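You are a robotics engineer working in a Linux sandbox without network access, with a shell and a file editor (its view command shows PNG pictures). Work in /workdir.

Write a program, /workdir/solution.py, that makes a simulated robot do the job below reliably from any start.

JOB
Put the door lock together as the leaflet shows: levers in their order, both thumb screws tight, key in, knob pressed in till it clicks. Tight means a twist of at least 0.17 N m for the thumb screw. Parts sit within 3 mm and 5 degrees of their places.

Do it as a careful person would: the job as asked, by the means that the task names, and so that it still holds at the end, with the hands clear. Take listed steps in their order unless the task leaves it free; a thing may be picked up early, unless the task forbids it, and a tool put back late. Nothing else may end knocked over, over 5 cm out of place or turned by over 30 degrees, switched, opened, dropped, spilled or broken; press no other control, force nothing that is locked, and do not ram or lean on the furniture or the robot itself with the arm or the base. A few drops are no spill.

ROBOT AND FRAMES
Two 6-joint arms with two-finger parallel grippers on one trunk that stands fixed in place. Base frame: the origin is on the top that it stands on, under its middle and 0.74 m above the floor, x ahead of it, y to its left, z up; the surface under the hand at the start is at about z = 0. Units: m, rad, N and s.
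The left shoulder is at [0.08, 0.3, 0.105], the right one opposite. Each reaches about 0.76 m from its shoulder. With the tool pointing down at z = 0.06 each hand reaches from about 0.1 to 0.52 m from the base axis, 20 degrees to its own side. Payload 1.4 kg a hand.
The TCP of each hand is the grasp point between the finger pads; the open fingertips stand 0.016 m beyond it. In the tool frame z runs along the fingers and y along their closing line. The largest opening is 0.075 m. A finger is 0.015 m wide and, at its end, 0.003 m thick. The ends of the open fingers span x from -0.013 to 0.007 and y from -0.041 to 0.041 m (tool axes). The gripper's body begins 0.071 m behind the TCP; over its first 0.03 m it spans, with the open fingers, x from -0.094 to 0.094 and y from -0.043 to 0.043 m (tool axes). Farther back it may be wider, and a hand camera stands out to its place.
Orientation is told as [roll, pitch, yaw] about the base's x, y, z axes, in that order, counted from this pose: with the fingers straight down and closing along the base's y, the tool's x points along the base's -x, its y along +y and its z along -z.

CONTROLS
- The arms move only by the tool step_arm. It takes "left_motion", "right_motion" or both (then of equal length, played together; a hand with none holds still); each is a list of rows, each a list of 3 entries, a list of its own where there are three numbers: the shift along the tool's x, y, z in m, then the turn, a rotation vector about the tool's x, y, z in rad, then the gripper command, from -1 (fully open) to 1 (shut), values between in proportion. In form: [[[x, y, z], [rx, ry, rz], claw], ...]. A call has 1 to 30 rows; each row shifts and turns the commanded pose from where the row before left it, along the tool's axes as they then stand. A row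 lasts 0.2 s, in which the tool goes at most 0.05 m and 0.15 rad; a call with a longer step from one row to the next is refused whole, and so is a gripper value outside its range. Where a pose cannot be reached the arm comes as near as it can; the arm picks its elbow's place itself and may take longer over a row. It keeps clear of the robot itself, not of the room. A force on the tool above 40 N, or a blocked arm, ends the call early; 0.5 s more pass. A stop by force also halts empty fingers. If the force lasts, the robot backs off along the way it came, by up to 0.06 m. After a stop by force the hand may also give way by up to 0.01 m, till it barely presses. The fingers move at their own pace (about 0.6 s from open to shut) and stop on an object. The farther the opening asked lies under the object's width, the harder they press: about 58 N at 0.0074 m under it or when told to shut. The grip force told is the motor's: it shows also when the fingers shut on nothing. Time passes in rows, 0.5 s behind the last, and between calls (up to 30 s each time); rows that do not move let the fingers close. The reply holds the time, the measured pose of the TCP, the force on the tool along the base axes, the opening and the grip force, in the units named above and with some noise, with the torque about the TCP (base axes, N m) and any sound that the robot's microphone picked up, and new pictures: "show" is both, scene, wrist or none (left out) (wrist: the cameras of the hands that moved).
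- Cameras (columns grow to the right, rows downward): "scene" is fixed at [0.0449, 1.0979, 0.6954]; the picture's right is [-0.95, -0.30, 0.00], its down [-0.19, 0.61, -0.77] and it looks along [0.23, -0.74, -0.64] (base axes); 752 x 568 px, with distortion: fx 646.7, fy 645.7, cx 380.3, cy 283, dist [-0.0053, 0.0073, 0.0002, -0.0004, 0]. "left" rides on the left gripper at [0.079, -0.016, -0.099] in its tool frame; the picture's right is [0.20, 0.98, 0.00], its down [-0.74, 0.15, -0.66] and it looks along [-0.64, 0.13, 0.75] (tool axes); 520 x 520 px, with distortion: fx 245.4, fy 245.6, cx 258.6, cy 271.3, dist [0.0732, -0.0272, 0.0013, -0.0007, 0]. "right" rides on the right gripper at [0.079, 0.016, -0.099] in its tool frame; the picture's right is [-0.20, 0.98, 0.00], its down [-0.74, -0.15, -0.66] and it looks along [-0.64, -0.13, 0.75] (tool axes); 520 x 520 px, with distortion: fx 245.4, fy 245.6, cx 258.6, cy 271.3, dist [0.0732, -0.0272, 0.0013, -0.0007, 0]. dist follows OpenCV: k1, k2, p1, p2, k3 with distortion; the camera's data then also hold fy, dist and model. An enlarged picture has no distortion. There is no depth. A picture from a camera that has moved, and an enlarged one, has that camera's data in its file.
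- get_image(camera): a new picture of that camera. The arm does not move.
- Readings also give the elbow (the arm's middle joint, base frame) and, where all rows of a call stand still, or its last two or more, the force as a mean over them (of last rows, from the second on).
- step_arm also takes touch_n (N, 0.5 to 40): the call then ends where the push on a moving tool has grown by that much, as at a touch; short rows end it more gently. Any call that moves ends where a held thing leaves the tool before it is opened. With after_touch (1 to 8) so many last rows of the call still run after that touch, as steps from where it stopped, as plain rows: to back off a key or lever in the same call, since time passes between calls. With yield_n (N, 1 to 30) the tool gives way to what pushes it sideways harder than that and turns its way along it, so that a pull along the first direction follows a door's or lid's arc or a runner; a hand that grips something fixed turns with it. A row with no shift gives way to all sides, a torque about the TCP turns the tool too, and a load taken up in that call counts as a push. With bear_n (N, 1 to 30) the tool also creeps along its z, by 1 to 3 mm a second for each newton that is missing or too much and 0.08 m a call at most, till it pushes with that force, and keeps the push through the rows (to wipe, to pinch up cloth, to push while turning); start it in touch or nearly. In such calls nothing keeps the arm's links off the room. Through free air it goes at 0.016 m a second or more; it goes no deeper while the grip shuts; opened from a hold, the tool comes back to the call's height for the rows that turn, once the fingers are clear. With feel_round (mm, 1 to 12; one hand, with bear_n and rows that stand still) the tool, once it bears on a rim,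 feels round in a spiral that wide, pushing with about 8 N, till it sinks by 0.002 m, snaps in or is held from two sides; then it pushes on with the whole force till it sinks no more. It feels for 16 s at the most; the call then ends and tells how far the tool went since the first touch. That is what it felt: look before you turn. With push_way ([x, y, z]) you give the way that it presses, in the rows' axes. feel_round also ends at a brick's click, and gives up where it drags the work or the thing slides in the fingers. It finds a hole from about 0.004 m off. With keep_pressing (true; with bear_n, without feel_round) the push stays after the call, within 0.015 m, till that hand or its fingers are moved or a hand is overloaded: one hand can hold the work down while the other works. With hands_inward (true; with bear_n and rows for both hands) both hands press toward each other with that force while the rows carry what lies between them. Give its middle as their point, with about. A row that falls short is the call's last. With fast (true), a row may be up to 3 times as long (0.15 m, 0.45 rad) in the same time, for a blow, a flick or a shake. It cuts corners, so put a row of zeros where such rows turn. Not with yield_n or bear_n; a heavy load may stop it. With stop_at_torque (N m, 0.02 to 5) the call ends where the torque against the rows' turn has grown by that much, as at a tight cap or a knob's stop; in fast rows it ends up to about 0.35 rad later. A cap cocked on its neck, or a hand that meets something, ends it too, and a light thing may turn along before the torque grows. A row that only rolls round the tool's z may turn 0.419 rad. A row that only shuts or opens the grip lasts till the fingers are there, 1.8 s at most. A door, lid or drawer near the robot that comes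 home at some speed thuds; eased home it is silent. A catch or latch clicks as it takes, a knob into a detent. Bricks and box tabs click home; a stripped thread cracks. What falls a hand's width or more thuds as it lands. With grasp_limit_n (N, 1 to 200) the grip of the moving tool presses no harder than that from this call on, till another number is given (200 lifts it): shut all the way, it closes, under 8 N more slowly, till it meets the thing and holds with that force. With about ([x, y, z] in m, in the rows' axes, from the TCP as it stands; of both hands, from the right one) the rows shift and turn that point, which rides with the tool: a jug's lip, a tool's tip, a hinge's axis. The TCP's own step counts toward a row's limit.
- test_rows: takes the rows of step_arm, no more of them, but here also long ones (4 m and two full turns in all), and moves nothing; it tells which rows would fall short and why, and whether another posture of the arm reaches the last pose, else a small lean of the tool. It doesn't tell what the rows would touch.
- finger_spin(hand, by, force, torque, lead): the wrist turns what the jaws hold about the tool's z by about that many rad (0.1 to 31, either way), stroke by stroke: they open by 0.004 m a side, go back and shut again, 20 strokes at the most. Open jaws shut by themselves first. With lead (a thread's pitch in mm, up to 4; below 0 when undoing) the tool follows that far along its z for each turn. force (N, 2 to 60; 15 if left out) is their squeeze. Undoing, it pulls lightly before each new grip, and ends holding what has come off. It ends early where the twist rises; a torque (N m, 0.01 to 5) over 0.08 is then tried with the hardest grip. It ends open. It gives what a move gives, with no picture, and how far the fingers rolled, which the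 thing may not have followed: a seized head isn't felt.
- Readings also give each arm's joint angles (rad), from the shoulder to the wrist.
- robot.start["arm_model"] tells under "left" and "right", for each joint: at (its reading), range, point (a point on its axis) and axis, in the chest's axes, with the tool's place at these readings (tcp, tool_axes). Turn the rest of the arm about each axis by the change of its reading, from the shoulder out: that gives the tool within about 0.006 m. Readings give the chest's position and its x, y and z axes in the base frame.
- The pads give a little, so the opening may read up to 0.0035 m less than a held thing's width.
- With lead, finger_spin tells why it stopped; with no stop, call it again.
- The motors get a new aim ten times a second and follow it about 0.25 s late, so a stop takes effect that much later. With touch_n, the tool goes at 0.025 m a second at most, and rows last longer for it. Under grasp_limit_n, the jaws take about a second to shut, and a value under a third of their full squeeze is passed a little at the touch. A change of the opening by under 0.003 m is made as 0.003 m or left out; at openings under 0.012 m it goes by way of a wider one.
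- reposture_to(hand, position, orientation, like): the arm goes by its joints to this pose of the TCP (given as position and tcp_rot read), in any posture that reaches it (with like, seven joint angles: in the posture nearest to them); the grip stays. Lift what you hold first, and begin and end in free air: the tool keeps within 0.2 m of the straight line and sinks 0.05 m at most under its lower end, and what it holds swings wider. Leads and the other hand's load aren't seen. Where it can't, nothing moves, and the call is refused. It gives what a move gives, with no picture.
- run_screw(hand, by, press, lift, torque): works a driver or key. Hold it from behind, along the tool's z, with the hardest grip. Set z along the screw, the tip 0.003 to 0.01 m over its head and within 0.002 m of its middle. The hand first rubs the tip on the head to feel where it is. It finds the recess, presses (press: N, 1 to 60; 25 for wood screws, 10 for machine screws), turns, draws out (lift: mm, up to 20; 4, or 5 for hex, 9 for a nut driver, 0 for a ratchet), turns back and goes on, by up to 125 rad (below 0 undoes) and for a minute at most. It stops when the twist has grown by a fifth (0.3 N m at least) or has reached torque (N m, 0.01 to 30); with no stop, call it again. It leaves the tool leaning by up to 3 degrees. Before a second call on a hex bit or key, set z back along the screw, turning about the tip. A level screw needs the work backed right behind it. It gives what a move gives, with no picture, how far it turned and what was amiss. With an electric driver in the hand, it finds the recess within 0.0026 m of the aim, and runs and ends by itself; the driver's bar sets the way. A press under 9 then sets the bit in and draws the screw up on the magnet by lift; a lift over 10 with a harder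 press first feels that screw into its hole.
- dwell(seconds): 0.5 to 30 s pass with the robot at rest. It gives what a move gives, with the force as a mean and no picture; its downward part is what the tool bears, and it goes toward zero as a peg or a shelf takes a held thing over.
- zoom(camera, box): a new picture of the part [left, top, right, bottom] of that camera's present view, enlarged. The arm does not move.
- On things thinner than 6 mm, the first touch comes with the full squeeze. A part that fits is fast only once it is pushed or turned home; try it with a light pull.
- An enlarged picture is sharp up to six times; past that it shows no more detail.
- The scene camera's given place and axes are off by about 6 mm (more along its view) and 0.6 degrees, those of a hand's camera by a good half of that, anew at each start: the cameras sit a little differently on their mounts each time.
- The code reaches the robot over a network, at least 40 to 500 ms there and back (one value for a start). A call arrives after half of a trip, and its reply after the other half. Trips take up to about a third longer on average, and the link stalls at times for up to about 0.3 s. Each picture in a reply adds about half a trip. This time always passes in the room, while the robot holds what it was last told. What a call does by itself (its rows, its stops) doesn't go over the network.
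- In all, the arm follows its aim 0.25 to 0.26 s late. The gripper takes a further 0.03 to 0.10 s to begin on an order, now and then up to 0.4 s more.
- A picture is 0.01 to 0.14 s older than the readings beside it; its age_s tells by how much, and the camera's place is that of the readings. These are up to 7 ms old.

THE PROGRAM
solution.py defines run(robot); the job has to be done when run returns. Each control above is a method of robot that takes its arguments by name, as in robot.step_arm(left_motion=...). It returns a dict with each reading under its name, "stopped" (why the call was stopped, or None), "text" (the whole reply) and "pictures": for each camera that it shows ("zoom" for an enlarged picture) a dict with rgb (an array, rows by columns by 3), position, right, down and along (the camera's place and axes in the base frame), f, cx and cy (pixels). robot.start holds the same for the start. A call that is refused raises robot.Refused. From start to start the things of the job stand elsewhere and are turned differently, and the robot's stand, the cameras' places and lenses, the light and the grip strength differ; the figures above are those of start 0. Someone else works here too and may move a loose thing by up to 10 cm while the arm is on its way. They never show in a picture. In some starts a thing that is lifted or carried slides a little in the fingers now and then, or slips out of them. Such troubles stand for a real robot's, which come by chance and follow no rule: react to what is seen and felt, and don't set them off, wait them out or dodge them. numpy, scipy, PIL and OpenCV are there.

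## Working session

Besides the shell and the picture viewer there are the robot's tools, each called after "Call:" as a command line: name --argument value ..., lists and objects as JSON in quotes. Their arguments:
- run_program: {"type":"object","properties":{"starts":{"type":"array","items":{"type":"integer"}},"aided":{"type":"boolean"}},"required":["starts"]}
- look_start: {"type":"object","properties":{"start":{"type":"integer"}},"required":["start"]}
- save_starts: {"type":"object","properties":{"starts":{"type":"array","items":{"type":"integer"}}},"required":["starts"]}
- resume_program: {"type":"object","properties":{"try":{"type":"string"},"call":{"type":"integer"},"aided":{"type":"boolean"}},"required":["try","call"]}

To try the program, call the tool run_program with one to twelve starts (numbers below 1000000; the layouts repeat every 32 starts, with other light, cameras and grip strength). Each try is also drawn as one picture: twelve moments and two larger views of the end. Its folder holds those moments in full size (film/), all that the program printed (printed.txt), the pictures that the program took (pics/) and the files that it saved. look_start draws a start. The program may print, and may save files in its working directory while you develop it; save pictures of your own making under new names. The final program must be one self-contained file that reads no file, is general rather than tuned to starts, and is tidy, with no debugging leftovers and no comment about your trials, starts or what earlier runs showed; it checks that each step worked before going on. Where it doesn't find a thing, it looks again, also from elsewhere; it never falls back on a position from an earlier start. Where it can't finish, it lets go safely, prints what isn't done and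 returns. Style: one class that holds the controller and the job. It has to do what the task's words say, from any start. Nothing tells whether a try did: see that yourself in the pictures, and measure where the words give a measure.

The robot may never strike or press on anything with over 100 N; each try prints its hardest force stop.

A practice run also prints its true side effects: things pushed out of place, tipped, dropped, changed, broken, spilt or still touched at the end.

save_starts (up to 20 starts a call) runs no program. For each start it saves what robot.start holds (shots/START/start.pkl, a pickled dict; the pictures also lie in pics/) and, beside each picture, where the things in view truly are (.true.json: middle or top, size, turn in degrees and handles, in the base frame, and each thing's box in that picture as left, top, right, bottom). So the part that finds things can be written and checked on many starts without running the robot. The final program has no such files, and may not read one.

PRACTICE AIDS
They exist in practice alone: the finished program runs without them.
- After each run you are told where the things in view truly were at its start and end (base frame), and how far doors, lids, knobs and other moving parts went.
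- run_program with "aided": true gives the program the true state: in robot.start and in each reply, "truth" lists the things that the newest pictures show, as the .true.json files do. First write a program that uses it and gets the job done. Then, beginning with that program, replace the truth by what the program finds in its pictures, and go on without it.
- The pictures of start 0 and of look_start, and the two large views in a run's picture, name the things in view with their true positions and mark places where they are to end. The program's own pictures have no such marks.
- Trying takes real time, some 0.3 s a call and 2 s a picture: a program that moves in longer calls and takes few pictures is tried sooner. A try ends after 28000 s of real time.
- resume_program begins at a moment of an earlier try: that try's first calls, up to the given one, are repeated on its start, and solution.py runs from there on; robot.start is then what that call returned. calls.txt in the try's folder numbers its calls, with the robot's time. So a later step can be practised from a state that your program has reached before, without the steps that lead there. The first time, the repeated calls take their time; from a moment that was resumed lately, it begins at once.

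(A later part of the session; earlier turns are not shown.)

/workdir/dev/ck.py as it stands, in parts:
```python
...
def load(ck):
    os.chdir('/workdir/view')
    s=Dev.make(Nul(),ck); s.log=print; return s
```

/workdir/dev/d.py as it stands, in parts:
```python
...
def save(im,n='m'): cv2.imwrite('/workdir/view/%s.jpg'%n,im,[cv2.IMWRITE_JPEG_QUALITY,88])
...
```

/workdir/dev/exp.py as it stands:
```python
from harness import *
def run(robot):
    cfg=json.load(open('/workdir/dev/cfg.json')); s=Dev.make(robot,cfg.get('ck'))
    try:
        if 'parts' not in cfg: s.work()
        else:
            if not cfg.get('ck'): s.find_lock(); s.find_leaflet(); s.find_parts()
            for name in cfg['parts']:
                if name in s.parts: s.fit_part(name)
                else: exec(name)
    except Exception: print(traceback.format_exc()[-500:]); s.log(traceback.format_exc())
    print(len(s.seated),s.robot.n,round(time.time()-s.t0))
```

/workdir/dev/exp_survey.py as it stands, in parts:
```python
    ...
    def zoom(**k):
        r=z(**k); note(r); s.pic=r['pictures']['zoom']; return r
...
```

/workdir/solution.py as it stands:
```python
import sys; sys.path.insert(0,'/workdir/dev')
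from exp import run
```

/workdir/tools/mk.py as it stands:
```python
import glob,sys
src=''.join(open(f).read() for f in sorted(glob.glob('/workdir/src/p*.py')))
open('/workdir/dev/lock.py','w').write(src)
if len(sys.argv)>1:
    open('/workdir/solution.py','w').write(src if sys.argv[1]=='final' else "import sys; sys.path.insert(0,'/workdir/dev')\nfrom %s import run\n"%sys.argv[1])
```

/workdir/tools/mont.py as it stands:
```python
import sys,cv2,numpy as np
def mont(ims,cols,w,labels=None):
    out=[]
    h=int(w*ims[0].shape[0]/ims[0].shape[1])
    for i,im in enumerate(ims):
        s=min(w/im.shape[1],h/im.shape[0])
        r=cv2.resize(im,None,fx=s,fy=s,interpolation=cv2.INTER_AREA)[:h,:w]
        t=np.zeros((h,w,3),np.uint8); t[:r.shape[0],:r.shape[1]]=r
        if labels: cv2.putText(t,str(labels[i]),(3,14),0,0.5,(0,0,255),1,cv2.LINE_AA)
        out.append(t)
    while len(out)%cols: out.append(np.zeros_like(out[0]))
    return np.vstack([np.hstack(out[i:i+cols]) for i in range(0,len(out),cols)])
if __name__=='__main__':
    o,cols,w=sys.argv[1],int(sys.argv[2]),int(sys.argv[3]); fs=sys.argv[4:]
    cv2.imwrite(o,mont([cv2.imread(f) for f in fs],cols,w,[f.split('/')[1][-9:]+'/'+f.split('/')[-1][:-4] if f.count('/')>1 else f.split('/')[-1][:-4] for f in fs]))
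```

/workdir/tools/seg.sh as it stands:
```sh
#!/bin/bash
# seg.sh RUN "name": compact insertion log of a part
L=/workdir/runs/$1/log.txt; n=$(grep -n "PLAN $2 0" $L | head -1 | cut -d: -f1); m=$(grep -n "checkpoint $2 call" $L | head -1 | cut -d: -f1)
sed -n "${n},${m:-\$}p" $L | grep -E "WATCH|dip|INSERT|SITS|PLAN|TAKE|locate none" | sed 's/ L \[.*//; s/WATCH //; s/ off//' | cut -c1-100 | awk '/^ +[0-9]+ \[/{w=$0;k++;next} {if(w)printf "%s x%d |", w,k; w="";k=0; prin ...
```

```bash
cd /workdir; python - <<'E'
from PIL import Image
import glob
ims=[]
for r in (135,137,140,142):
    f=sorted(glob.glob(f'runs/040_start{r}/film/*.png'))[-1]; im=Image.open(f).convert('RGB'); w,h=im.size
    ims.append(im.crop((int(w*.38),int(h*.25),int(w*.72),int(h*.68))).resize((500,476),Image.LANCZOS))
o=Image.new('RGB',(1000,952))
for i,im in enumerate(ims): o.paste(im,(500*(i%2),476*(i//2)))
o.save('view/m.jpg',quality=88)
E
bash tools/seg.sh 040_start140 "dead bolt" | cut -c1-120
```

```text
PLAN dead bolt 0 final at [-281.9 -96.8 22.9] tip [43.7 0. 8.5] w 37.2+14 lean 1/0 goal [ 27. 
TAKE -> False gap 50.8
PLAN dead bolt 1 final at [-208.7 -68.3 26.9] tip [43.7 0. 8.5] w 37.2+14 lean 18/0 goal [ 27.
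TAKE -> True gap 38.3
 288 [ 1.5 -2.4 27.6] [ 3.9 -3.6 -1.6] x2 | dip 15 -> 14 lag 15
 306 [ 0.8 0.8 25.7] [ 4.6 -2.7 0.2] x9 | dip 35 -> 35 lag 21
 309 [-0.6 -1. 18.2] [ 3.1 -1.7 -0. ] x1 | dip 24 -> 2 HELD lag 36
 312 [-0.4 -0.7 18.2] [ 3. -1.7 -0. ] x1 | dip 27 -> 4 HELD lag 36
 315 [-0.4 -1.3 18.1] [ 2.9 -1.8 -0.1] x1 | dip -17 -> -17 lag -20
 329 [ 0.5 0.9 22.5] [ 3.5 -1.6 0.1] x7 | dip 30 -> 23 HELD lag 38
 333 [-0.4 -0.5 18.2] [ 3.3 -1.6 -0.4] x1 | dip 25 -> 3 HELD lag 36
 336 [ 0.4 -0.2 17.3] [ 4.7 -3.7 -1.4] x1 | dip -15 -> -19 lag -20
 348 [ 0.2 1.3 22.1] [ 6.2 -3.6 0. ] x6 | dip 32 -> 25 HELD lag 36
 352 [-0.4 0. 17.7] [ 4.7 -3. -0. ] x1 | dip 25 -> 0 HELD lag 39
 355 [-0.1 0.1 17.7] [ 4.5 -3.2 -0.5] x1 | dip -16 -> -26 lag -16
 375 [ 0.6 0.3 21.7] [ 5.7 -3.7 -0.1] x10 | dip 29 -> 23 HELD lag 35
 379 [-0.2 -0.2 17.9] [ 5.1 -2.9 -0.3] x1 | dip 24 -> 2 HELD lag 36
 382 [-0.6 -0.1 17.8] [ 4.9 -2.8 -0.3] x1 | dip -17 -> -20 lag -23
 400 [ 1.2 1.7 21.4] [ 6. -3.5 -0.3] x9 | dip 27 -> 33 lag 7
 402 [ 0.6 0.7 13.7] [ 4.4 -2.9 -0.3] x1 | dip 23 -> 23 lag 14
 405 [0.4 0.6 8.1] [ 3.3 -2.4 -0.2] x1 | dip 23 -> 24 lag 13
 408 [0.3 0.5 1.9] [ 2.2 -1.9 0.1] x1 | dip 19 -> 16 lag 35
 414 [-0.8 0.3 -0.4] [1.3 0.2 0.1] x1 | dip 9 -> 12 HELD lag 32
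 420 [-0.7 0.3 -0.4] [0.6 0.5 0.1] x1 |INSERT -> True
SITS dead bolt True []
```

View /workdir/view/m.jpg

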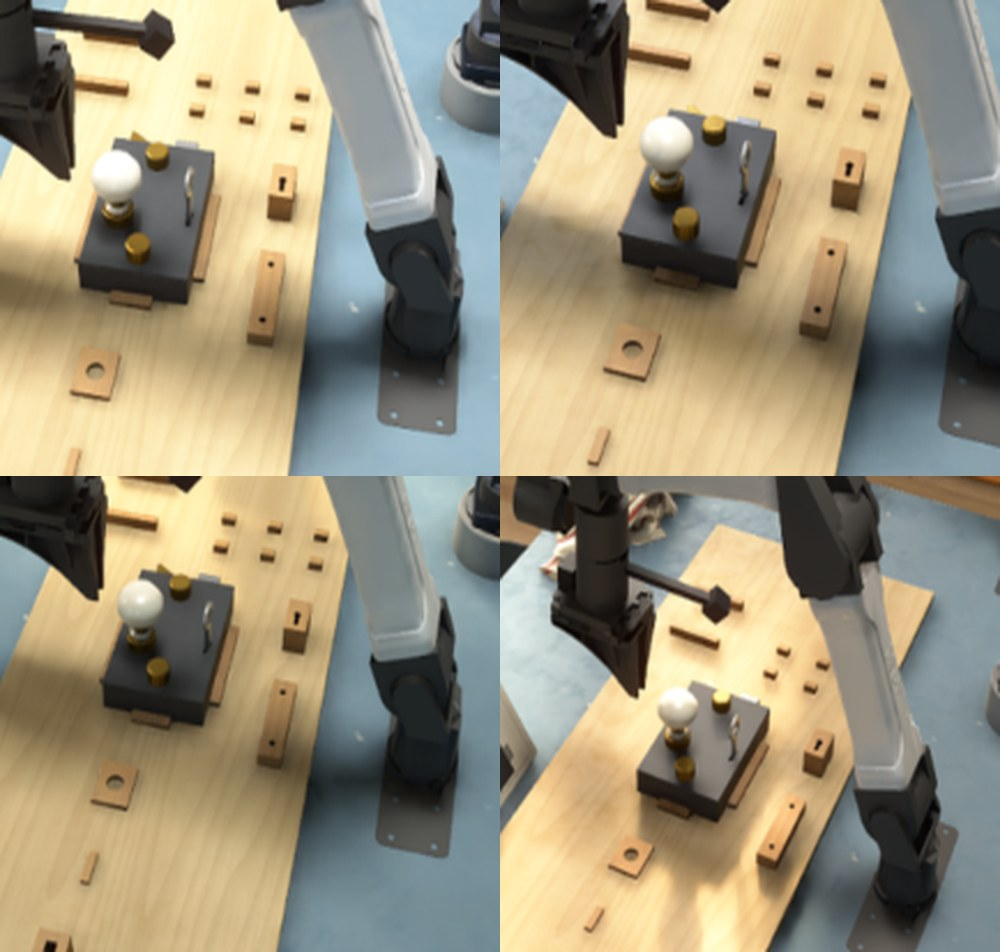

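```bash
cd /workdir; python tools/mk.py final; python -m py_compile solution.py && wc solution.py; grep -nE "open\(|import |print\(" solution.py; cp solution.py dev/final_v1.py
```

```text
  1970  14263 111420 solution.py
6:from functools import lru_cache
7:from types import SimpleNamespace as NS
9:import cv2
10:import numpy as np
11:from scipy import ndimage
12:from scipy.spatial import cKDTree
13:from scipy.spatial.transform import Rotation
1960:            print('The lock is put together.')
1962:            print(f'Stopped: {trouble}. Not done: ' + ', '.join(step[0] for step in steps) + '.')
1966:            print(f'The hand could not be taken away: {trouble}.')
```

Call:
run_program --starts '[143,144,146,147,149,150]'

```text
start 143: the program ran to its end; ended at 2096 s after 1054 calls; force stops 0; side effects: none; picture: runs/041_start143/film.png
truly, at the start (base frame, m): latch bolt middle [0.435, 0.495, 0.022], turned -90.0 degrees; spindle follower middle [0.44, 0.239, 0.026], turned -19.0 degrees; coil spring middle [0.194, 0.413, 0.018], turned -80.0 degrees; dead bolt middle [0.476, 0.332, 0.022], turned -89.0 degrees; brass lock lever middle [0.31, 0.064, 0.023], turned -90.0 degrees; copper lock lever middle [0.2, 0.064, 0.023], turned -90.0 degrees; blued lock lever middle [0.255, 0.064, 0.023], turned -90.0 degrees; lock cover middle [0.425, 0.035, 0.03], turned -90.0 degrees; door key middle [0.205, 0.198, 0.05], turned -90.0 degrees; thumb screw middle [0.225, 0.612, 0.025], turned -4.0 degrees; door knob middle [0.374, 0.608, 0.027], turned -79.0 degrees; lock case middle [0.33, 0.25, 0.026], turned -90.0 degrees; lock parts board middle [0.33, 0.25, 0.026], turned -90.0 degrees; door lock leaflet middle [0.611, 0.503,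 0.133], turned -88.0 degrees; striped cloth middle [0.626, -0.116, 0.026], its own corners [[0.558, -0.107, 0.001], [0.621, -0.235, 0.001], [0.604, -0.209, 0.057], [0.653, 0.046, 0.001]], 18% lying open
truly, at the end (base frame, m): latch bolt middle [0.356, 0.225, 0.029], turned -90.0 degrees; spindle follower middle [0.356, 0.274, 0.03], turned -91.0 degrees; dead bolt middle [0.309, 0.223, 0.029], turned -90.0 degrees; lock cover middle [0.33, 0.25, 0.045], turned -90.0 degrees; door key middle [0.289, 0.256, 0.053], turned -91.0 degrees; thumb screw middle [0.328, 0.308, 0.043], turned 149.0 degrees; thumb screw middle [0.332, 0.198, 0.044], turned -22.0 degrees; door knob middle [0.356, 0.27, 0.059], turned 179.0 degrees; lock case middle [0.33, 0.25, 0.026], turned -90.0 degrees; lock parts board middle [0.33, 0.25, 0.026], turned -90.0 degrees; door lock leaflet middle [0.611, 0.503, 0.133], turned -88.0 degrees; striped cloth middle [0.626, -0.116, 0.026], its own corners [[0.558, -0.107, 0.001], [0.621, -0.235, 0.001], [0.604, -0.209, 0.057], [0.653, 0.046, 0.001]], 18% lying open
The lock is put together.

start 144: the program ran to its end; ended at 3234 s after 1597 calls; force stops 0; side effects: none; picture: runs/041_start144/film.png
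truly, at the start (base frame, m): latch bolt middle [0.456, 0.482, 0.022], turned -96.0 degrees; spindle follower middle [0.425, 0.614, 0.026], turned -165.0 degrees; coil spring middle [0.171, 0.322, 0.018], turned 129.0 degrees; dead bolt middle [0.212, 0.377, 0.022], turned 170.0 degrees; brass lock lever middle [0.31, 0.064, 0.023], turned -90.0 degrees; copper lock lever middle [0.2, 0.064, 0.023], turned -90.0 degrees; blued lock lever middle [0.255, 0.064, 0.023], turned -90.0 degrees; lock cover middle [0.425, 0.035, 0.03], turned -90.0 degrees; thumb screw middle [0.207, 0.578, 0.025], turned 2.0 degrees; thumb screw middle [0.449, 0.187, 0.025], turned -114.0 degrees; door knob middle [0.338, 0.65, 0.025], turned 26.0 degrees; lock case middle [0.33, 0.25, 0.026], turned -90.0 degrees; lock parts board middle [0.33, 0.25, 0.026], turned -90.0 degrees; striped cloth middle [0.626, -0.116, 0.026], its own corners [[0.558, -0.107, 0.001], [0.621, -0.235, 0.001], [0.604, -0.209, 0.057], [0.653, 0.046, 0.001]], 18% lying open; door lock leaflet middle [0.614, 0.542, 0.133], turned -91.0 degrees
truly, at the end (base frame, m): latch bolt middle [0.356, 0.226, 0.029], turned -90.0 degrees; spindle follower middle [0.356, 0.275, 0.03], turned -90.0 degrees; lock cover middle [0.33, 0.251, 0.045], turned -90.0 degrees; door key middle [0.294, 0.272, 0.051], turned -99.0 degrees; thumb screw middle [0.332, 0.199, 0.044], turned -156.0 degrees; thumb screw middle [0.327, 0.309, 0.043], turned -94.0 degrees; door knob middle [0.444, 0.675, 0.015], turned -172.0 degrees; lock case middle [0.33, 0.251, 0.026], turned -90.0 degrees; lock parts board middle [0.33, 0.25, 0.026], turned -90.0 degrees; striped cloth middle [0.626, -0.116, 0.026], its own corners [[0.558, -0.107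, 0.001], [0.621, -0.235, 0.001], [0.604, -0.209, 0.057], [0.653, 0.046, 0.001]], 18% lying open; door lock leaflet middle [0.615, 0.543, 0.133], turned -90.0 degrees
Stopped: the key was not found. Not done: put in the key, put in the knob, press the knob in.

start 146: the program ran to its end; ended at 1652 s after 1133 calls; force stops 0; side effects: none; picture: runs/041_start146/film.png
truly, at the start (base frame, m): latch bolt middle [0.435, 0.495, 0.022], turned -90.0 degrees; spindle follower middle [0.25, 0.636, 0.026], turned 9.0 degrees; coil spring middle [0.459, 0.308, 0.018], turned 27.0 degrees; dead bolt middle [0.255, 0.55, 0.022], turned -34.0 degrees; brass lock lever middle [0.31, 0.064, 0.023], turned -90.0 degrees; copper lock lever middle [0.2, 0.064, 0.023], turned -90.0 degrees; blued lock lever middle [0.255, 0.064, 0.023], turned -90.0 degrees; lock cover middle [0.425, 0.035, 0.03], turned -90.0 degrees; door key middle [0.205, 0.198, 0.05], turned -90.0 degrees; thumb screw middle [0.382, 0.384, 0.025], turned -88.0 degrees; thumb screw middle [0.246, 0.328, 0.025], turned 112.0 degrees; door knob middle [0.355, 0.663, 0.02], turned -55.0 degrees; lock case middle [0.33, 0.25, 0.026], turned -90.0 degrees; lock parts board middle [0.33, 0.25, 0.026], turned -90.0 degrees; striped cloth middle [0.626, -0.116, 0.026], its own corners [[0.558, -0.107, 0.001], [0.621, -0.235, 0.001], [0.604, -0.209, 0.057], [0.653, 0.046, 0.001]], 18% lying open; door lock leaflet middle [0.605, 0.577, 0.133], turned -89.0 degrees
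truly, at the end (base frame, m): latch bolt middle [0.356, 0.232, 0.029], turned -91.0 degrees; spindle follower middle [0.356, 0.277, 0.03], turned -90.0 degrees; coil spring middle [0.43, 0.344, 0.018], turned 116.0 degrees; dead bolt middle [0.255, 0.552, 0.022], turned -34.0 degrees; brass lock lever middle [0.31, 0.066, 0.023], turned -90.0 degrees; copper lock lever middle [0.2, 0.066, 0.023], turned -90.0 degrees; blued lock lever middle [0.255, 0.066, 0.023], turned -90.0 degrees; lock cover middle [0.425, 0.037, 0.03], turned -90.0 degrees; door key middle [0.205, 0.2, 0.05], turned -90.0 degrees; thumb screw middle [0.382, 0.386, 0.025], turned -88.0 degrees; thumb screw middle [0.246, 0.33, 0.025], turned 112.0 degrees; door knob middle [0.355, 0.664, 0.02], turned -54.0 degrees; lock case middle [0.33, 0.253, 0.026], turned -90.0 degrees; lock parts board middle [0.33, 0.252, 0.026], turned -90.0 degrees; striped cloth middle [0.626, -0.116, 0.026], its own corners [[0.558, -0.107, 0.001], [0.621, -0.235, 0.001], [0.604, -0.209, 0.057], [0.653, 0.046, 0.001]], 18% lying open; door lock leaflet middle [0.605, 0.577, 0.133], turned -89.0 degrees
Stopped: the lock is no longer seen in its place. Not done: put in the spring, put in the dead bolt, put in the brass lever, put in the copper lever, put in the blue lever, put in the cover, put in the first screw, put in the second screw, tighten the first screw, tighten the second screw, put in the key, put in the knob, press the knob in.

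start 147: the program ran to its end; ended at 2832 s after 1226 calls; force stops 0; side effects: none; picture: runs/041_start147/film.png
truly, at the start (base frame, m): latch bolt middle [0.486, 0.481, 0.022], turned -108.0 degrees; spindle follower middle [0.524, 0.247, 0.026], turned -178.0 degrees; coil spring middle [0.229, 0.543, 0.018], turned 32.0 degrees; dead bolt middle [0.201, 0.452, 0.018], turned 113.0 degrees; brass lock lever middle [0.36, 0.064, 0.023], turned -90.0 degrees; copper lock lever middle [0.25, 0.064, 0.023], turned -90.0 degrees; blued lock lever middle [0.305, 0.064, 0.023], turned -90.0 degrees; lock cover middle [0.475, 0.035, 0.03], turned -90.0 degrees; door key middle [0.255, 0.198, 0.05], turned -90.0 degrees; thumb screw middle [0.473, 0.303, 0.025], turned 41.0 degrees; thumb screw middle [0.369, -0.029, 0.025], turned -71.0 degrees; door knob middle [0.428, 0.626, 0.027], turned -112.0 degrees; lock case middle [0.38, 0.25, 0.026], turned -90.0 degrees; lock parts board middle [0.38, 0.25, 0.026], turned -90.0 degrees; door lock leaflet middle [0.662, 0.513, 0.133], turned -89.0 degrees; striped cloth middle [0.676, -0.116, 0.026], its own corners [[0.608, -0.107, 0.001], [0.671, -0.235, 0.001], [0.654, -0.209, 0.057], [0.703, 0.046, 0.001]], 18% lying open
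truly, at the end (base frame, m): latch bolt middle [0.406, 0.227, 0.029], turned -90.0 degrees; spindle follower middle [0.406, 0.274, 0.03], turned -86.0 degrees; dead bolt middle [0.358, 0.223, 0.029], turned -90.0 degrees; lock cover middle [0.38, 0.25, 0.045], turned -90.0 degrees; door key middle [0.339, 0.257, 0.053], turned -91.0 degrees; thumb screw middle [0.378, 0.308, 0.043], turned -15.0 degrees; thumb screw middle [0.382, 0.198, 0.044], turned -55.0 degrees; door knob middle [0.418, 0.762, 0.015], turned -86.0 degrees; lock case middle [0.38, 0.25, 0.026], turned -90.0 degrees; lock parts board middle [0.38, 0.25, 0.026], turned -90.0 degrees; door lock leaflet middle [0.662, 0.513, 0.133], turned -89.0 degrees; striped cloth middle [0.676, -0.116, 0.026], its own corners [[0.608, -0.107, 0.001], [0.671, -0.235, 0.001], [0.654, -0.209, 0.057], [0.703, 0.046, 0.001]], 18% lying open
Stopped: the knob was not found. Not done: put in the knob, press the knob in.

start 149: the program ran to its end; ended at 2179 s after 1105 calls; force stops 0; side effects: none; picture: runs/041_start149/film.png
truly, at the start (base frame, m): latch bolt middle [0.424, 0.46, 0.022], turned 72.0 degrees; spindle follower middle [0.281, 0.368, 0.026], turned 95.0 degrees; coil spring middle [0.211, 0.52, 0.018], turned 104.0 degrees; dead bolt middle [0.282, 0.62, 0.022], turned 82.0 degrees; brass lock lever middle [0.31, 0.064, 0.023], turned -90.0 degrees; copper lock lever middle [0.2, 0.064, 0.023], turned -90.0 degrees; blued lock lever middle [0.255, 0.064, 0.023], turned -90.0 degrees; lock cover middle [0.425, 0.035, 0.03], turned -90.0 degrees; thumb screw middle [0.416, 0.222, 0.025], turned 61.0 degrees; thumb screw middle [0.138, 0.321, 0.013], turned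 176.0 degrees; door knob middle [0.392, 0.644, 0.024], turned 8.0 degrees; lock case middle [0.33, 0.25, 0.026], turned -90.0 degrees; lock parts board middle [0.33, 0.25, 0.026], turned -90.0 degrees; striped cloth middle [0.626, -0.116, 0.026], its own corners [[0.558, -0.107, 0.001], [0.621, -0.235, 0.001], [0.604, -0.209, 0.057], [0.653, 0.046, 0.001]], 18% lying open; door lock leaflet middle [0.603, 0.592, 0.133], turned -90.0 degrees
truly, at the end (base frame, m): latch bolt middle [0.355, 0.226, 0.029], turned -90.0 degrees; spindle follower middle [0.356, 0.274, 0.03], turned -89.0 degrees; dead bolt middle [0.308, 0.224, 0.029], turned -90.0 degrees; lock cover middle [0.33, 0.25, 0.045], turned -90.0 degrees; door key middle [0.289, 0.258, 0.053], turned -90.0 degrees; thumb screw middle [0.328, 0.308, 0.043], turned -89.0 degrees; door knob middle [0.368, 0.783, 0.015], turned 8.0 degrees; lock case middle [0.33, 0.25, 0.026], turned -90.0 degrees; lock parts board middle [0.33, 0.25, 0.026], turned -90.0 degrees; striped cloth middle [0.626, -0.116, 0.026], its own corners [[0.558, -0.107, 0.001], [0.621, -0.235, 0.001], [0.604, -0.209, 0.057], [0.653, 0.046, 0.001]], 18% lying open; door lock leaflet middle [0.603, 0.592, 0.133], turned -90.0 degrees
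Stopped: the knob was not found. Not done: put in the knob, press the knob in.

start 150: the program ran to its end; ended at 2503 s after 1224 calls; force stops 0; side effects: none; picture: runs/041_start150/film.png
truly, at the start (base frame, m): latch bolt middle [0.435, 0.495, 0.022], turned -90.0 degrees; spindle follower middle [0.301, 0.435, 0.026], turned 41.0 degrees; coil spring middle [0.422, 0.2, 0.018], turned -30.0 degrees; dead bolt middle [0.4, 0.705, 0.016], turned -115.0 degrees; brass lock lever middle [0.31, 0.064, 0.023], turned -90.0 degrees; copper lock lever middle [0.2, 0.064, 0.023], turned -90.0 degrees; blued lock lever middle [0.255, 0.064, 0.023], turned -90.0 degrees; lock cover middle [0.425, 0.035, 0.03], turned -90.0 degrees; door key middle [0.205, 0.198, 0.05], turned -90.0 degrees; thumb screw middle [0.483, 0.276, 0.025], turned -77.0 degrees; door knob middle [0.315, 0.668, 0.02], turned -70.0 degrees; striped cloth middle [0.626, -0.116, 0.026], its own corners [[0.558, -0.107, 0.001], [0.621, -0.235, 0.001], [0.604, -0.209, 0.057], [0.653, 0.046, 0.001]], 18% lying open; lock case middle [0.33, 0.25, 0.026], turned -90.0 degrees; lock parts board middle [0.33, 0.25, 0.026], turned -90.0 degrees; door lock leaflet middle [0.614, 0.543, 0.133], turned -90.0 degrees
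truly, at the end (base frame, m): latch bolt middle [0.356, 0.226, 0.029], turned -90.0 degrees; spindle follower middle [0.356, 0.275, 0.03], turned -89.0 degrees; dead bolt middle [0.308, 0.224, 0.029], turned -91.0 degrees; lock cover middle [0.33, 0.25, 0.045], turned -90.0 degrees; door key middle [0.288, 0.256, 0.053], turned -90.0 degrees; thumb screw middle [0.328, 0.308, 0.043], turned -71.0 degrees; thumb screw middle [0.332, 0.198, 0.044], turned 128.0 degrees; door knob middle [0.356, 0.27, 0.059], turned 91.0 degrees; striped cloth middle [0.626, -0.116, 0.026], its own corners [[0.558, -0.107, 0.001], [0.621, -0.235, 0.001], [0.604, -0.209, 0.057], [0.653, 0.046, 0.001]], 18% lying open; lock case middle [0.33, 0.25, 0.026], turned -90.0 degrees; lock parts board middle [0.33, 0.25, 0.026], turned -90.0 degrees; door lock leaflet middle [0.614, 0.543, 0.133], turned -90.0 degrees
The lock is put together.
```

```bash
cd /workdir; ls runs/041_start149; head -5 runs/041_start149/calls.txt | cut -c1-300; ls runs/041_start149/pics | wc -l; ls runs/041_start149/pics | sort -n | tail -3; cat runs/041_start149/pics/$(ls runs/041_start149/pics | grep json | sort -n | tail -1); cat dev/harness.py | cut -c1-220
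```

```text
calls.txt
film
film.png
pics
printed.txt
solution.py
1 6.4 s step_arm
2 6.5 s zoom
3 7.0 s zoom
4 14.2 s step_arm
5 16.6 s step_arm
788
1166_zoom.png
1167_zoom.json
1167_zoom.png
{"position": [0.2241, 0.4251, 0.2252], "right": [-0.8801, -0.4743, 0.0217], "down": [-0.4741, 0.8804, 0.0121], "along": [-0.0248, 0.0004, -0.9997], "f": 466.6, "cx": 247.2, "cy": 499.5, "age_s": 0.091}"""logging, overlays and checkpoints round the real class"""
import os,pickle,traceback,time,json,functools
import lock as L
from lock import *
from d import draw,pp,NAMES
np.set_printoptions(precision=1,suppress=True,linewidth=250)
class Rob:
    def __init__(s,robot,log): s.r=robot; s.start=robot.start; s.n=0; s.log=log; s.Refused=robot.Refused; s.truth={}; s.t=0; s.spent={}
    def __getattr__(s,name):
        f=getattr(s.r,name)
        def call(**k):
            s.n+=1; t0=time.time(); r=f(**k); s.last=r; s.spent[name]=s.spent.get(name,0)+time.time()-t0
            for t in r.get('truth',[]): s.truth[t['name'],tuple(t['centre'])]=t
            if 'time' in r: s.t=r['time']
            if name not in('zoom','test_rows','get_image'):
                extra=[l for l in r['text'].split('\n') if not l.startswith(('left_','right_','time','chest','left joints allow'))]
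                kk={a:b for a,b in k.items() if a!='left_motion'}
                line='   [%d] %s %s %s z%.1f F%s T%.2f gap%.1f g%.0f %s %s'%(s.n,name[:4],len(k.get('left_motion',[])),kk or '',r['left_position'][2]*1e3,np.array(r['left_ft_force']),r['left_wrist_torque'][2],r['left_fin
                s.log(line)
            return r
        return call
class Dev(Locksmith):
    def log(s,*a):
        with open('log.txt','a') as f: print(*a,file=f)
    def ov(s,view,items,tag,others=None):
        os.makedirs('ov',exist_ok=True)
        cv2.imwrite('ov/%04d_%s.jpg'%(s.robot.n,tag.replace(' ','_')),draw(view,items,s.hand_in(view) if others is None else others,scale=2,gamma=.7,rad=14),[1,85])
    def keep(s,tag):
        d={k:v for k,v in vars(s).items() if k not in('robot','parts','fingers','case','body','things','fixed','reply','held','v')}
        d['things']={n:p for n,(_,p) in s.things.items()}; d['n']=s.robot.n; d['board']=s.fixed[1][1]; d['start']={k:v for k,v in s.robot.start.items()}
        d['held']=s.held and {k:v for k,v in vars(s.held).items() if k!='shape'}
        pickle.dump(d,open('ck_%s.pkl'%tag.replace(' ','_'),'wb')); s.log('== checkpoint',tag,'call',s.robot.n,'t %.0f'%s.robot.t,'real %.0f'%(time.time()-s.t0),{k[:4]:round(v) for k,v in s.robot.spent.items()})
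    @classmethod
    def make(c,robot,ck=None):
        s=c.__new__(c); R=Rob(robot,s.log)
        if ck:
            d=pickle.load(open(ck,'rb')); now=robot.start; R.start=d.pop('start'); R.n=d.pop('n')
        s.__init__(R)
        if ck:
            vars(s).update(d); s.things={n:(s.parts[n].shape,p) for n,p in d['things'].items()}
            s.blind=0
            if isinstance(s.bounds,dict): s.foot=s.bounds['shoulder'][1]; s.floor=TABLE; s.bounds=[v for k,v in s.bounds.items() if k!='unseen']
            s.held=d['held'] and NS(shape=s.parts[d['held']['name']].shape,**d['held'])
            s.fixed=[(s.case,np.eye(4))]+[(b,d.get('board',np.eye(4))) for b in board_shapes()]
            if 'left_joint angles' in now: s.read(now)
        s.t0=time.time(); return s
    def look(s,*a):
        s.v=super().look(*a); return s.v
    def examine(s,spot):
        b=set(s.things); t=time.time(); super().examine(spot); s.log('examine',spot[:2]*1e3,'->',[(n,pp(s.things[n][1]).round()) for n in set(s.things)-b],'%.0fs'%(time.time()-t))
    def identify(s,views,spot):
        os.makedirs('id',exist_ok=True); s.idn=getattr(s,'idn',0)+1
        pickle.dump(dict(views=[(v.rgb,v.f,v.centre,v.pose) for v in views],spot=spot,things={n:p for n,(_,p) in s.things.items()},merits=s.merits,seated=s.seated,gap=s.gap,flaws=s.flaws,stand=s.stand,board=s.fixed[1][1]
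        F=super().identify(views,spot); seen=[]
        for f in F:
            if f.name not in [a for a,_ in seen]: seen.append((f.name,round(float(f.merit),2)))
        s.log('  id',s.robot.n,seen[:3])
        for k,v in enumerate(views): s.ov(v,[(s.parts[F[0].name].shape,F[0].pose)] if F else [],'id%d_%d'%(s.idn,k))
        return F
    def plan(s,name,k=0):
        t=time.time(); P=super().plan(name,k)
        if P is None: s.log('PLAN',name,'NONE',pp(s.things[name][1])); s.keep('noplan '+name); return P
        G=s.parts[name].grips[P.index]; g=P.goal@G
        s.log('PLAN',name,k,'final' if P.final else 'STAGE','at',P.tool[:3,3]*1e3,'tip',carry(G,TIP*Z)*1e3,'w %.1f+%.0f'%(s.parts[name].widths[P.index]*1e3,P.slack*1e3),'lean %.0f/%.0f'%tuple(np.degrees(np.arccos(-np.arr
    def fit_part(s,name): super().fit_part(name); s.keep(name)
    def fasten(s,name): super().fasten(name); s.keep('tight '+name)
    def find_leaflet(s): super().find_leaflet(); s.log('LEAFLET',pp(s.bounds[-1][1]),s.bounds[-1][1] is not LEAFLET); s.ov(s.v,[s.bounds[-1]],'leaflet')
    def find_lock(s): super().find_lock(); s.keep('lock')
    def find_parts(s,near=None):
        s.log('FIND',s.missing() if s.things else 'all'); super().find_parts(near); s.log('FOUND; missing',s.missing()); s.keep('found' if near is None else 'refound')
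    def travel(s,q):
        r=super().travel(q)
        if not r: s.log('TRAVEL failed')
        return r
    def resight(s,view,name,expected,prior,others):
        f=super().resight(view,name,expected,prior,others); sh=s.parts[name].shape; d=twist_to(expected,f.pose,carry(expected,sh.middle))
        who=traceback.extract_stack()[-2].name
        s.log('  %s %d %s score %.2f n %d'%(who,s.robot.n,name,f.score,f.count),d[:3]*1e3,np.degrees(d[3:]))
        if who!='see_grip' or prior[0][0]>1: s.ov(view,[(sh,f.pose)],who,others)
        return f
    def watch(s):
        l=s.local; p=super().watch(); h=s.held; P=s.parts[h.name]; g=getattr(s,'goal',P.seat); d=twist_to(g,p,carry(g,P.shape.middle*(1,1,h.name=='spring')))
        s.log('  WATCH %d off'%s.robot.n,d[:3]*1e3,np.degrees(d[3:]),'L',twist_to(l,s.local,p[:3,3])[:3]*1e3,s.true(h.name) if h.name=='knob' else '')
        s.ov(s.v,[(h.shape,p)]+s.lock(),'watch'); return p
    def insert(s,goal):
        s.goal=goal; r=super().insert(goal); s.log('INSERT ->',r); return r
    def locate(s,name,views,G):
        p=super().locate(name,views,G); P=s.parts[name]
        if p is None: s.log('  locate none'); s.ov(views[-1],[(P.shape,G[0])],'locate'); return p
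        d=twist_to(G[0],p,carry(G[0],P.shape.middle)); s.log('  locate',s.robot.n,len(views),d[:3]*1e3,np.degrees(d[3:])); s.ov(views[-1],[(P.shape,p)]+s.lock(),'locate'); return p
    def sits(s,name,*a):
        r=super().sits(name,*a); s.log('SITS',name,r,s.true(name)); return r
    def true(s,name):
        return [(t['centre'],t.get('yaw'),t.get('tilt')) for t in s.robot.last.get('truth',[]) if NAMES.get(t['name'],'').split()[-1:]==name.split()[-1:] and ('lever' not in name or NAMES[t['name']]==name)]
    def let_go(s,*a):
        s.log('LET GO',s.held and s.held.name,s.holding()); super().let_go(*a)
    def straighten(s,plan):
        r=super().straighten(plan); s.log('STRAIGHTEN ->',r); return r
    def take(s,plan):
        r=super().take(plan); s.log('TAKE ->',r,'gap %.1f'%(s.gap*1e3)); return r
    def dip(s,a,f=False): q=s.q[1]; r=super().dip(a,f); s.log('  dip %.0f -> %.0f'%((a-q)*1e3,(s.q[1]-q)*1e3),'' if r else 'HELD','lag %.0f'%((s.command-s.q-s.bias)[1]*1e3)); return r
    def shake(s,aim,joints=1,*a):
        q=s.q; super().shake(aim,joints,*a); s.log('  shake',np.round((aim-q)*1e3*joints),'miss',np.round((s.q-np.where(joints,aim,q))*1e3))
    def anchor(s,view,*a):
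        p=view.pose; r=super().anchor(view,*a); s.log('  anchor',s.robot.n,r,twist_to(p,view.pose,ground(view,(260,260)))[:3]*1e3); return r
    def tighten(s,n): r=super().tighten(n); s.log('TIGHTEN',n,r); return r
    def press(s,n): r=super().press(n); s.log('PRESS',n,r); return r
    def overlook(s,p):
        v=super().overlook(p); s.log('  overlook',s.robot.n,v is not None)
        pass
        return v
    def snap(s,p,tag,slope=28,n=2,reach=.24,r=.1):
        V=[]
        for k in range(n):
            v=s.view_of(np.array(p)*MM,reach,.16,slope,V); s.anchor(v); v=s.look(np.array(p)*MM,r); V.append(v)
        pickle.dump([altered(v) for v in V],open('snap_%s.pkl'%tag,'wb'))
```

View /workdir/runs/041_start149/film.png

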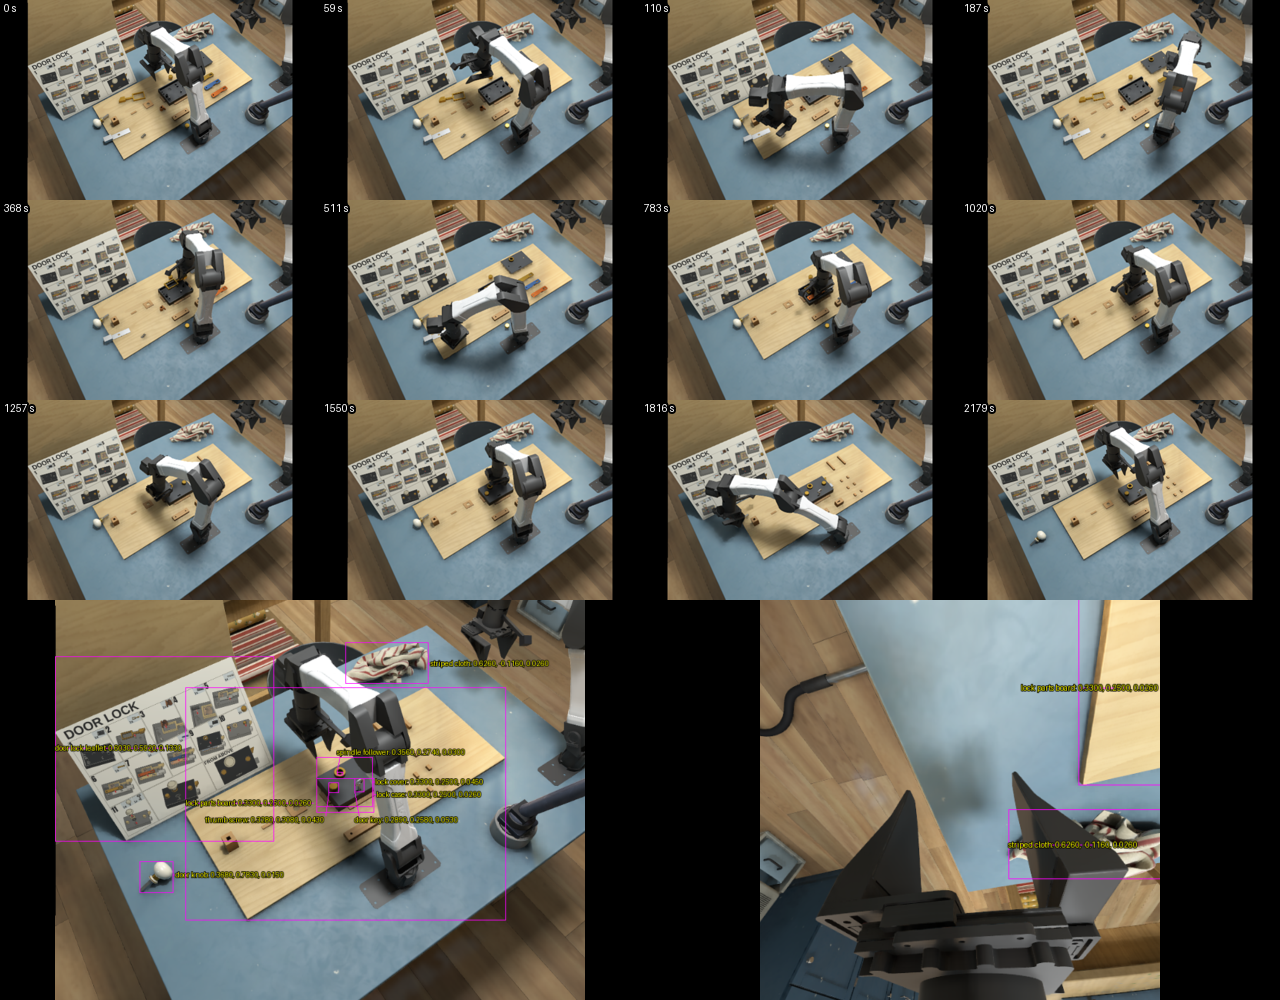

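```bash
cd /workdir; cat > tools/pics.py <<'E'
"""pics.py RUN t0 t1: list pictures (with the call's time) in a span of the robot's time"""
import sys,glob,json,os,re
R='/workdir/runs/'+sys.argv[1]; t0,t1=map(float,sys.argv[2:4])
calls=[l.split() for l in open(R+'/calls.txt')]
Z=[(int(c[0]),float(c[1])) for c in calls if c[3]=='zoom']
P=sorted(glob.glob(R+'/pics/*zoom.json'),key=lambda f:int(os.path.basename(f).split('_')[0]))
if len(Z)!=len(P): print('counts',len(Z),len(P))
for (n,t),f in zip(Z,P):
    if t0<=t<=t1:
        d=json.load(open(f)); p,a=d['position'],d['along']; k=-(p[2]-.02)/a[2]
        print(os.path.basename(f).split('_')[0],'c%d t%.0f cam %.0f %.0f %.0f f%.0f'%(n,t,*[v*1e3 for v in p],d['f']),end=' | ')
E
python tools/pics.py 041_start149 1770 1960; echo; grep -vc "zoom\|step_arm" runs/041_start149/calls.txt;  grep -v "zoom\|step_arm" runs/041_start149/calls.txt | tail -20 | tr '\n' ';'
```

```text
940 c881 t1770 cam 275 332 192 f422 | 943 c884 t1774 cam 278 330 187 f409 | 946 c887 t1778 cam 280 329 187 f406 | 951 c892 t1785 cam 281 329 216 f452 | 952 c893 t1785 cam 281 329 216 f454 | 955 c896 t1798 cam 442 558 130 f252 | 956 c897 t1799 cam 442 558 130 f466 | 961 c902 t1811 cam 431 558 100 f416 | 980 c920 t1848 cam 352 574 308 f373 | 982 c922 t1851 cam 358 637 234 f398 | 983 c923 t1851 cam 358 638 232 f816 | 985 c925 t1854 cam 266 753 232 f380 | 986 c926 t1855 cam 265 753 232 f795 | 988 c928 t1859 cam 285 746 221 f363 | 989 c929 t1860 cam 285 747 221 f705 | 991 c931 t1862 cam 425 666 234 f390 | 992 c932 t1863 cam 425 666 233 f758 | 994 c934 t1868 cam 421 501 312 f377 | 996 c936 t1872 cam 420 630 326 f395 | 998 c938 t1874 cam 325 634 316 f382 | 1000 c940 t1878 cam 321 492 314 f382 | 1002 c942 t1881 cam 361 636 232 f398 | 1003 c943 t1882 cam 361 636 231 f805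 | 1005 c945 t1885 cam 264 752 234 f388 | 1006 c946 t1886 cam 264 752 234 f790 | 1008 c948 t1890 cam 239 665 222 f374 | 1009 c949 t1891 cam 239 665 222 f797 | 1011 c951 t1896 cam 258 724 241 f404 | 1012 c952 t1897 cam 258 724 241 f765 | 1014 c954 t1900 cam 423 664 226 f379 | 1015 c955 t1900 cam 423 665 225 f728 | 1017 c957 t1904 cam 445 644 230 f380 | 1018 c958 t1905 cam 445 644 231 f794 | 1020 c960 t1908 cam 265 750 237 f387 | 1021 c961 t1908 cam 265 750 238 f754 | 1024 c963 t1917 cam 189 114 317 f388 | 1026 c965 t1920 cam 354 66 313 f385 | 1028 c967 t1923 cam 392 162 317 f388 | 1030 c969 t1927 cam 229 172 315 f352 | 1032 c971 t1933 cam 190 442 259 f303 | 1034 c973 t1936 cam 350 439 310 f378 | 1036 c975 t1940 cam 393 577 318 f390 | 1038 c977 t1943 cam 233 583 316 f384 | 1040 c979 t1947 cam 358 635 230 f385 | 1041 c980 t1947 cam 358 635 230 f801 | 1043 c982 t1951 cam 267 751 235 f388 | 1044 c983 t1951 cam 267 751 235 f799 | 1046 c985 t1958 cam 211 404 224 f384 | 1047 c986 t1959 cam 210 404 224 f476 | 
16
65 159.2 s test_rows;583 1041.3 s test_rows;584 1041.4 s test_rows;586 1047.2 s reposture_to;587 1047.3 s test_rows;590 1051.9 s test_rows;594 1056.3 s test_rows;598 1069.1 s test_rows;599 1069.2 s test_rows;613 1090.2 s test_rows;614 1090.5 s test_rows;918 1844.9 s reposture_to;1040 2061.6 s test_rows;1043 2068.0 s test_rows;1075 2121.7 s test_rows;1092 2151.7 s test_rows;
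```

```bash
cd /workdir; sed -n 896,920p runs/041_start149/calls.txt | tr '\n' ';'; P=runs/041_start149/pics; python tools/mont.py view/m.jpg 3 400 $P/955_zoom.png $P/956_zoom.png $P/961_zoom.png $P/980_zoom.png $P/983_zoom.png $P/989_zoom.png
```

```text
896 1798.3 s zoom;897 1798.9 s zoom;898 1802.1 s step_arm;899 1805.1 s step_arm;900 1808.1 s step_arm;901 1811.1 s step_arm;902 1811.2 s zoom;903 1813.2 s step_arm;904 1816.2 s step_arm;905 1819.2 s step_arm;906 1822.2 s step_arm;907 1823.4 s step_arm;908 1824.8 s step_arm;909 1826.6 s step_arm;910 1828.2 s step_arm;911 1829.3 s step_arm;912 1832.5 s step_arm;913 1835.5 s step_arm;914 1838.7 s step_arm;915 1840.3 s step_arm;916 1842.7 s step_arm;917 1844.0 s step_arm;918 1844.9 s reposture_to;919 1847.9 s step_arm;920 1848.0 s zoom;
```

View /workdir/view/m.jpg

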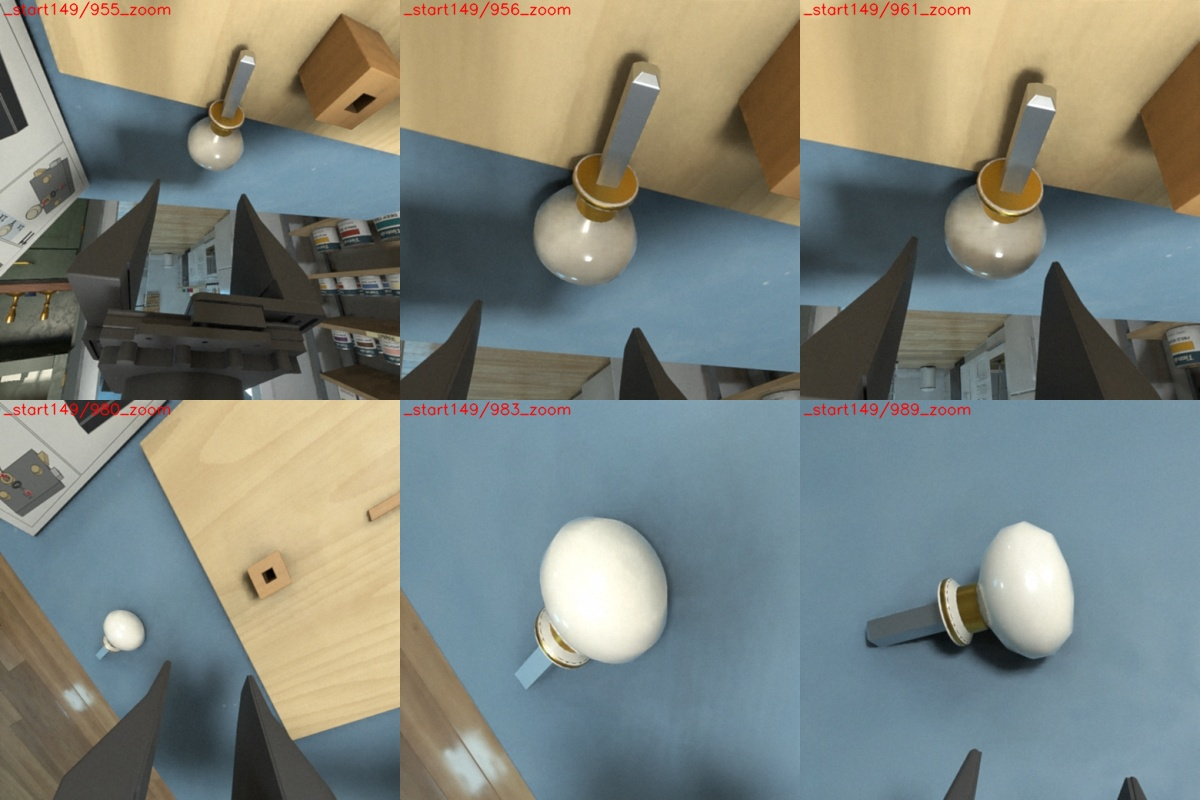

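```bash
cd /workdir; ls runs/041_start147/film | tr '\n' ' '; python tools/pics.py 041_start147 2050 2600 | tr '|' '\n' | awk '$6>500 || $6<0' | head -60 | tr '\n' '|'; echo; grep -v "zoom\|step_arm" runs/041_start147/calls.txt | tail -12 | tr '\n' ';'
```

```text
00_0s.png 01_60s.png 02_104s.png 03_208s.png 04_415s.png 05_694s.png 06_949s.png 07_1300s.png 08_1601s.png 09_1972s.png 10_2305s.png 11_2832s.png  1087 c1026 t2422 cam 431 548 171 f252 | 1088 c1027 t2424 cam 431 548 171 f482 | 1092 c1030 t2428 cam 396 560 323 f377 | 1094 c1032 t2432 cam 313 589 245 f395 | 1095 c1033 t2433 cam 313 589 244 f680 | 1097 c1035 t2439 cam 204 769 214 f384 | 1098 c1036 t2440 cam 204 769 213 f716 | 1100 c1038 t2444 cam 291 741 244 f387 | 1101 c1039 t2445 cam 292 741 244 f718 | 1103 c1041 t2449 cam 426 641 230 f368 | 1104 c1042 t2450 cam 426 641 231 f679 | 1108 c1046 t2459 cam 423 654 334 f387 | 1110 c1048 t2463 cam 358 618 325 f382 | 1117 c1055 t2476 cam 299 694 242 f384 | 1118 c1056 t2478 cam 298 694 242 f933 | 1120 c1058 t2482 cam 196 675 238 f374 | 1121 c1059 t2483 cam 196 675 238 f448 | 1123 c1061 t2487 cam 374 526 237 f384 | 1124 c1062 t2488 cam 374 526 237 f453 | 1126 c1064 t2492 cam 409 620 242 f385 | 1127 c1065 t2493 cam 409 620 242 f773 | 1129 c1067 t2496 cam 310 745 244 f383 | 1130 c1068 t2497 cam 310 745 244 f767 | 1132 c1070 t2502 cam 204 710 237 f371 | 1133 c1071 t2504 cam 204 710 237 f445 | 1135 c1073 t2508 cam 382 552 243 f390 | 1136 c1074 t2508 cam 382 552 243 f464 | 1151 c1089 t2553 cam 393 657 330 f386 | 1154 c1091 t2556 cam 285 589 324 f382 | 1169 c1106 t2587 cam 309 674 232 f381 | 1170 c1107 t2588 cam 310 674 232 f738 | 1172 c1109 t2591 cam 417 633 234 f381 | 1173 c1110 t2592 cam 417 633 234 f732 | |
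9 24.8 s test_rows;98 344.7 s test_rows;887 2023.0 s reposture_to;1028 2424.9 s reposture_to;1101 2574.8 s test_rows;1180 2738.5 s test_rows;
```

```bash
cd /workdir; sed -n 1020,1030p runs/041_start147/calls.txt | tr '\n' ';'; P=runs/041_start147/pics; python tools/mont.py view/m.jpg 3 400 $P/1087_zoom.png $P/1088_zoom.png $P/1092_zoom.png $P/1095_zoom.png $P/1101_zoom.png runs/041_start147/film/10_2305s.png
```

```text
1020 2397.9 s zoom;1021 2405.4 s step_arm;1022 2405.7 s zoom;1023 2407.0 s zoom;1024 2418.7 s step_arm;1025 2422.2 s step_arm;1026 2422.5 s zoom;1027 2423.5 s zoom;1028 2424.9 s reposture_to;1029 2427.9 s step_arm;1030 2428.2 s zoom;
```

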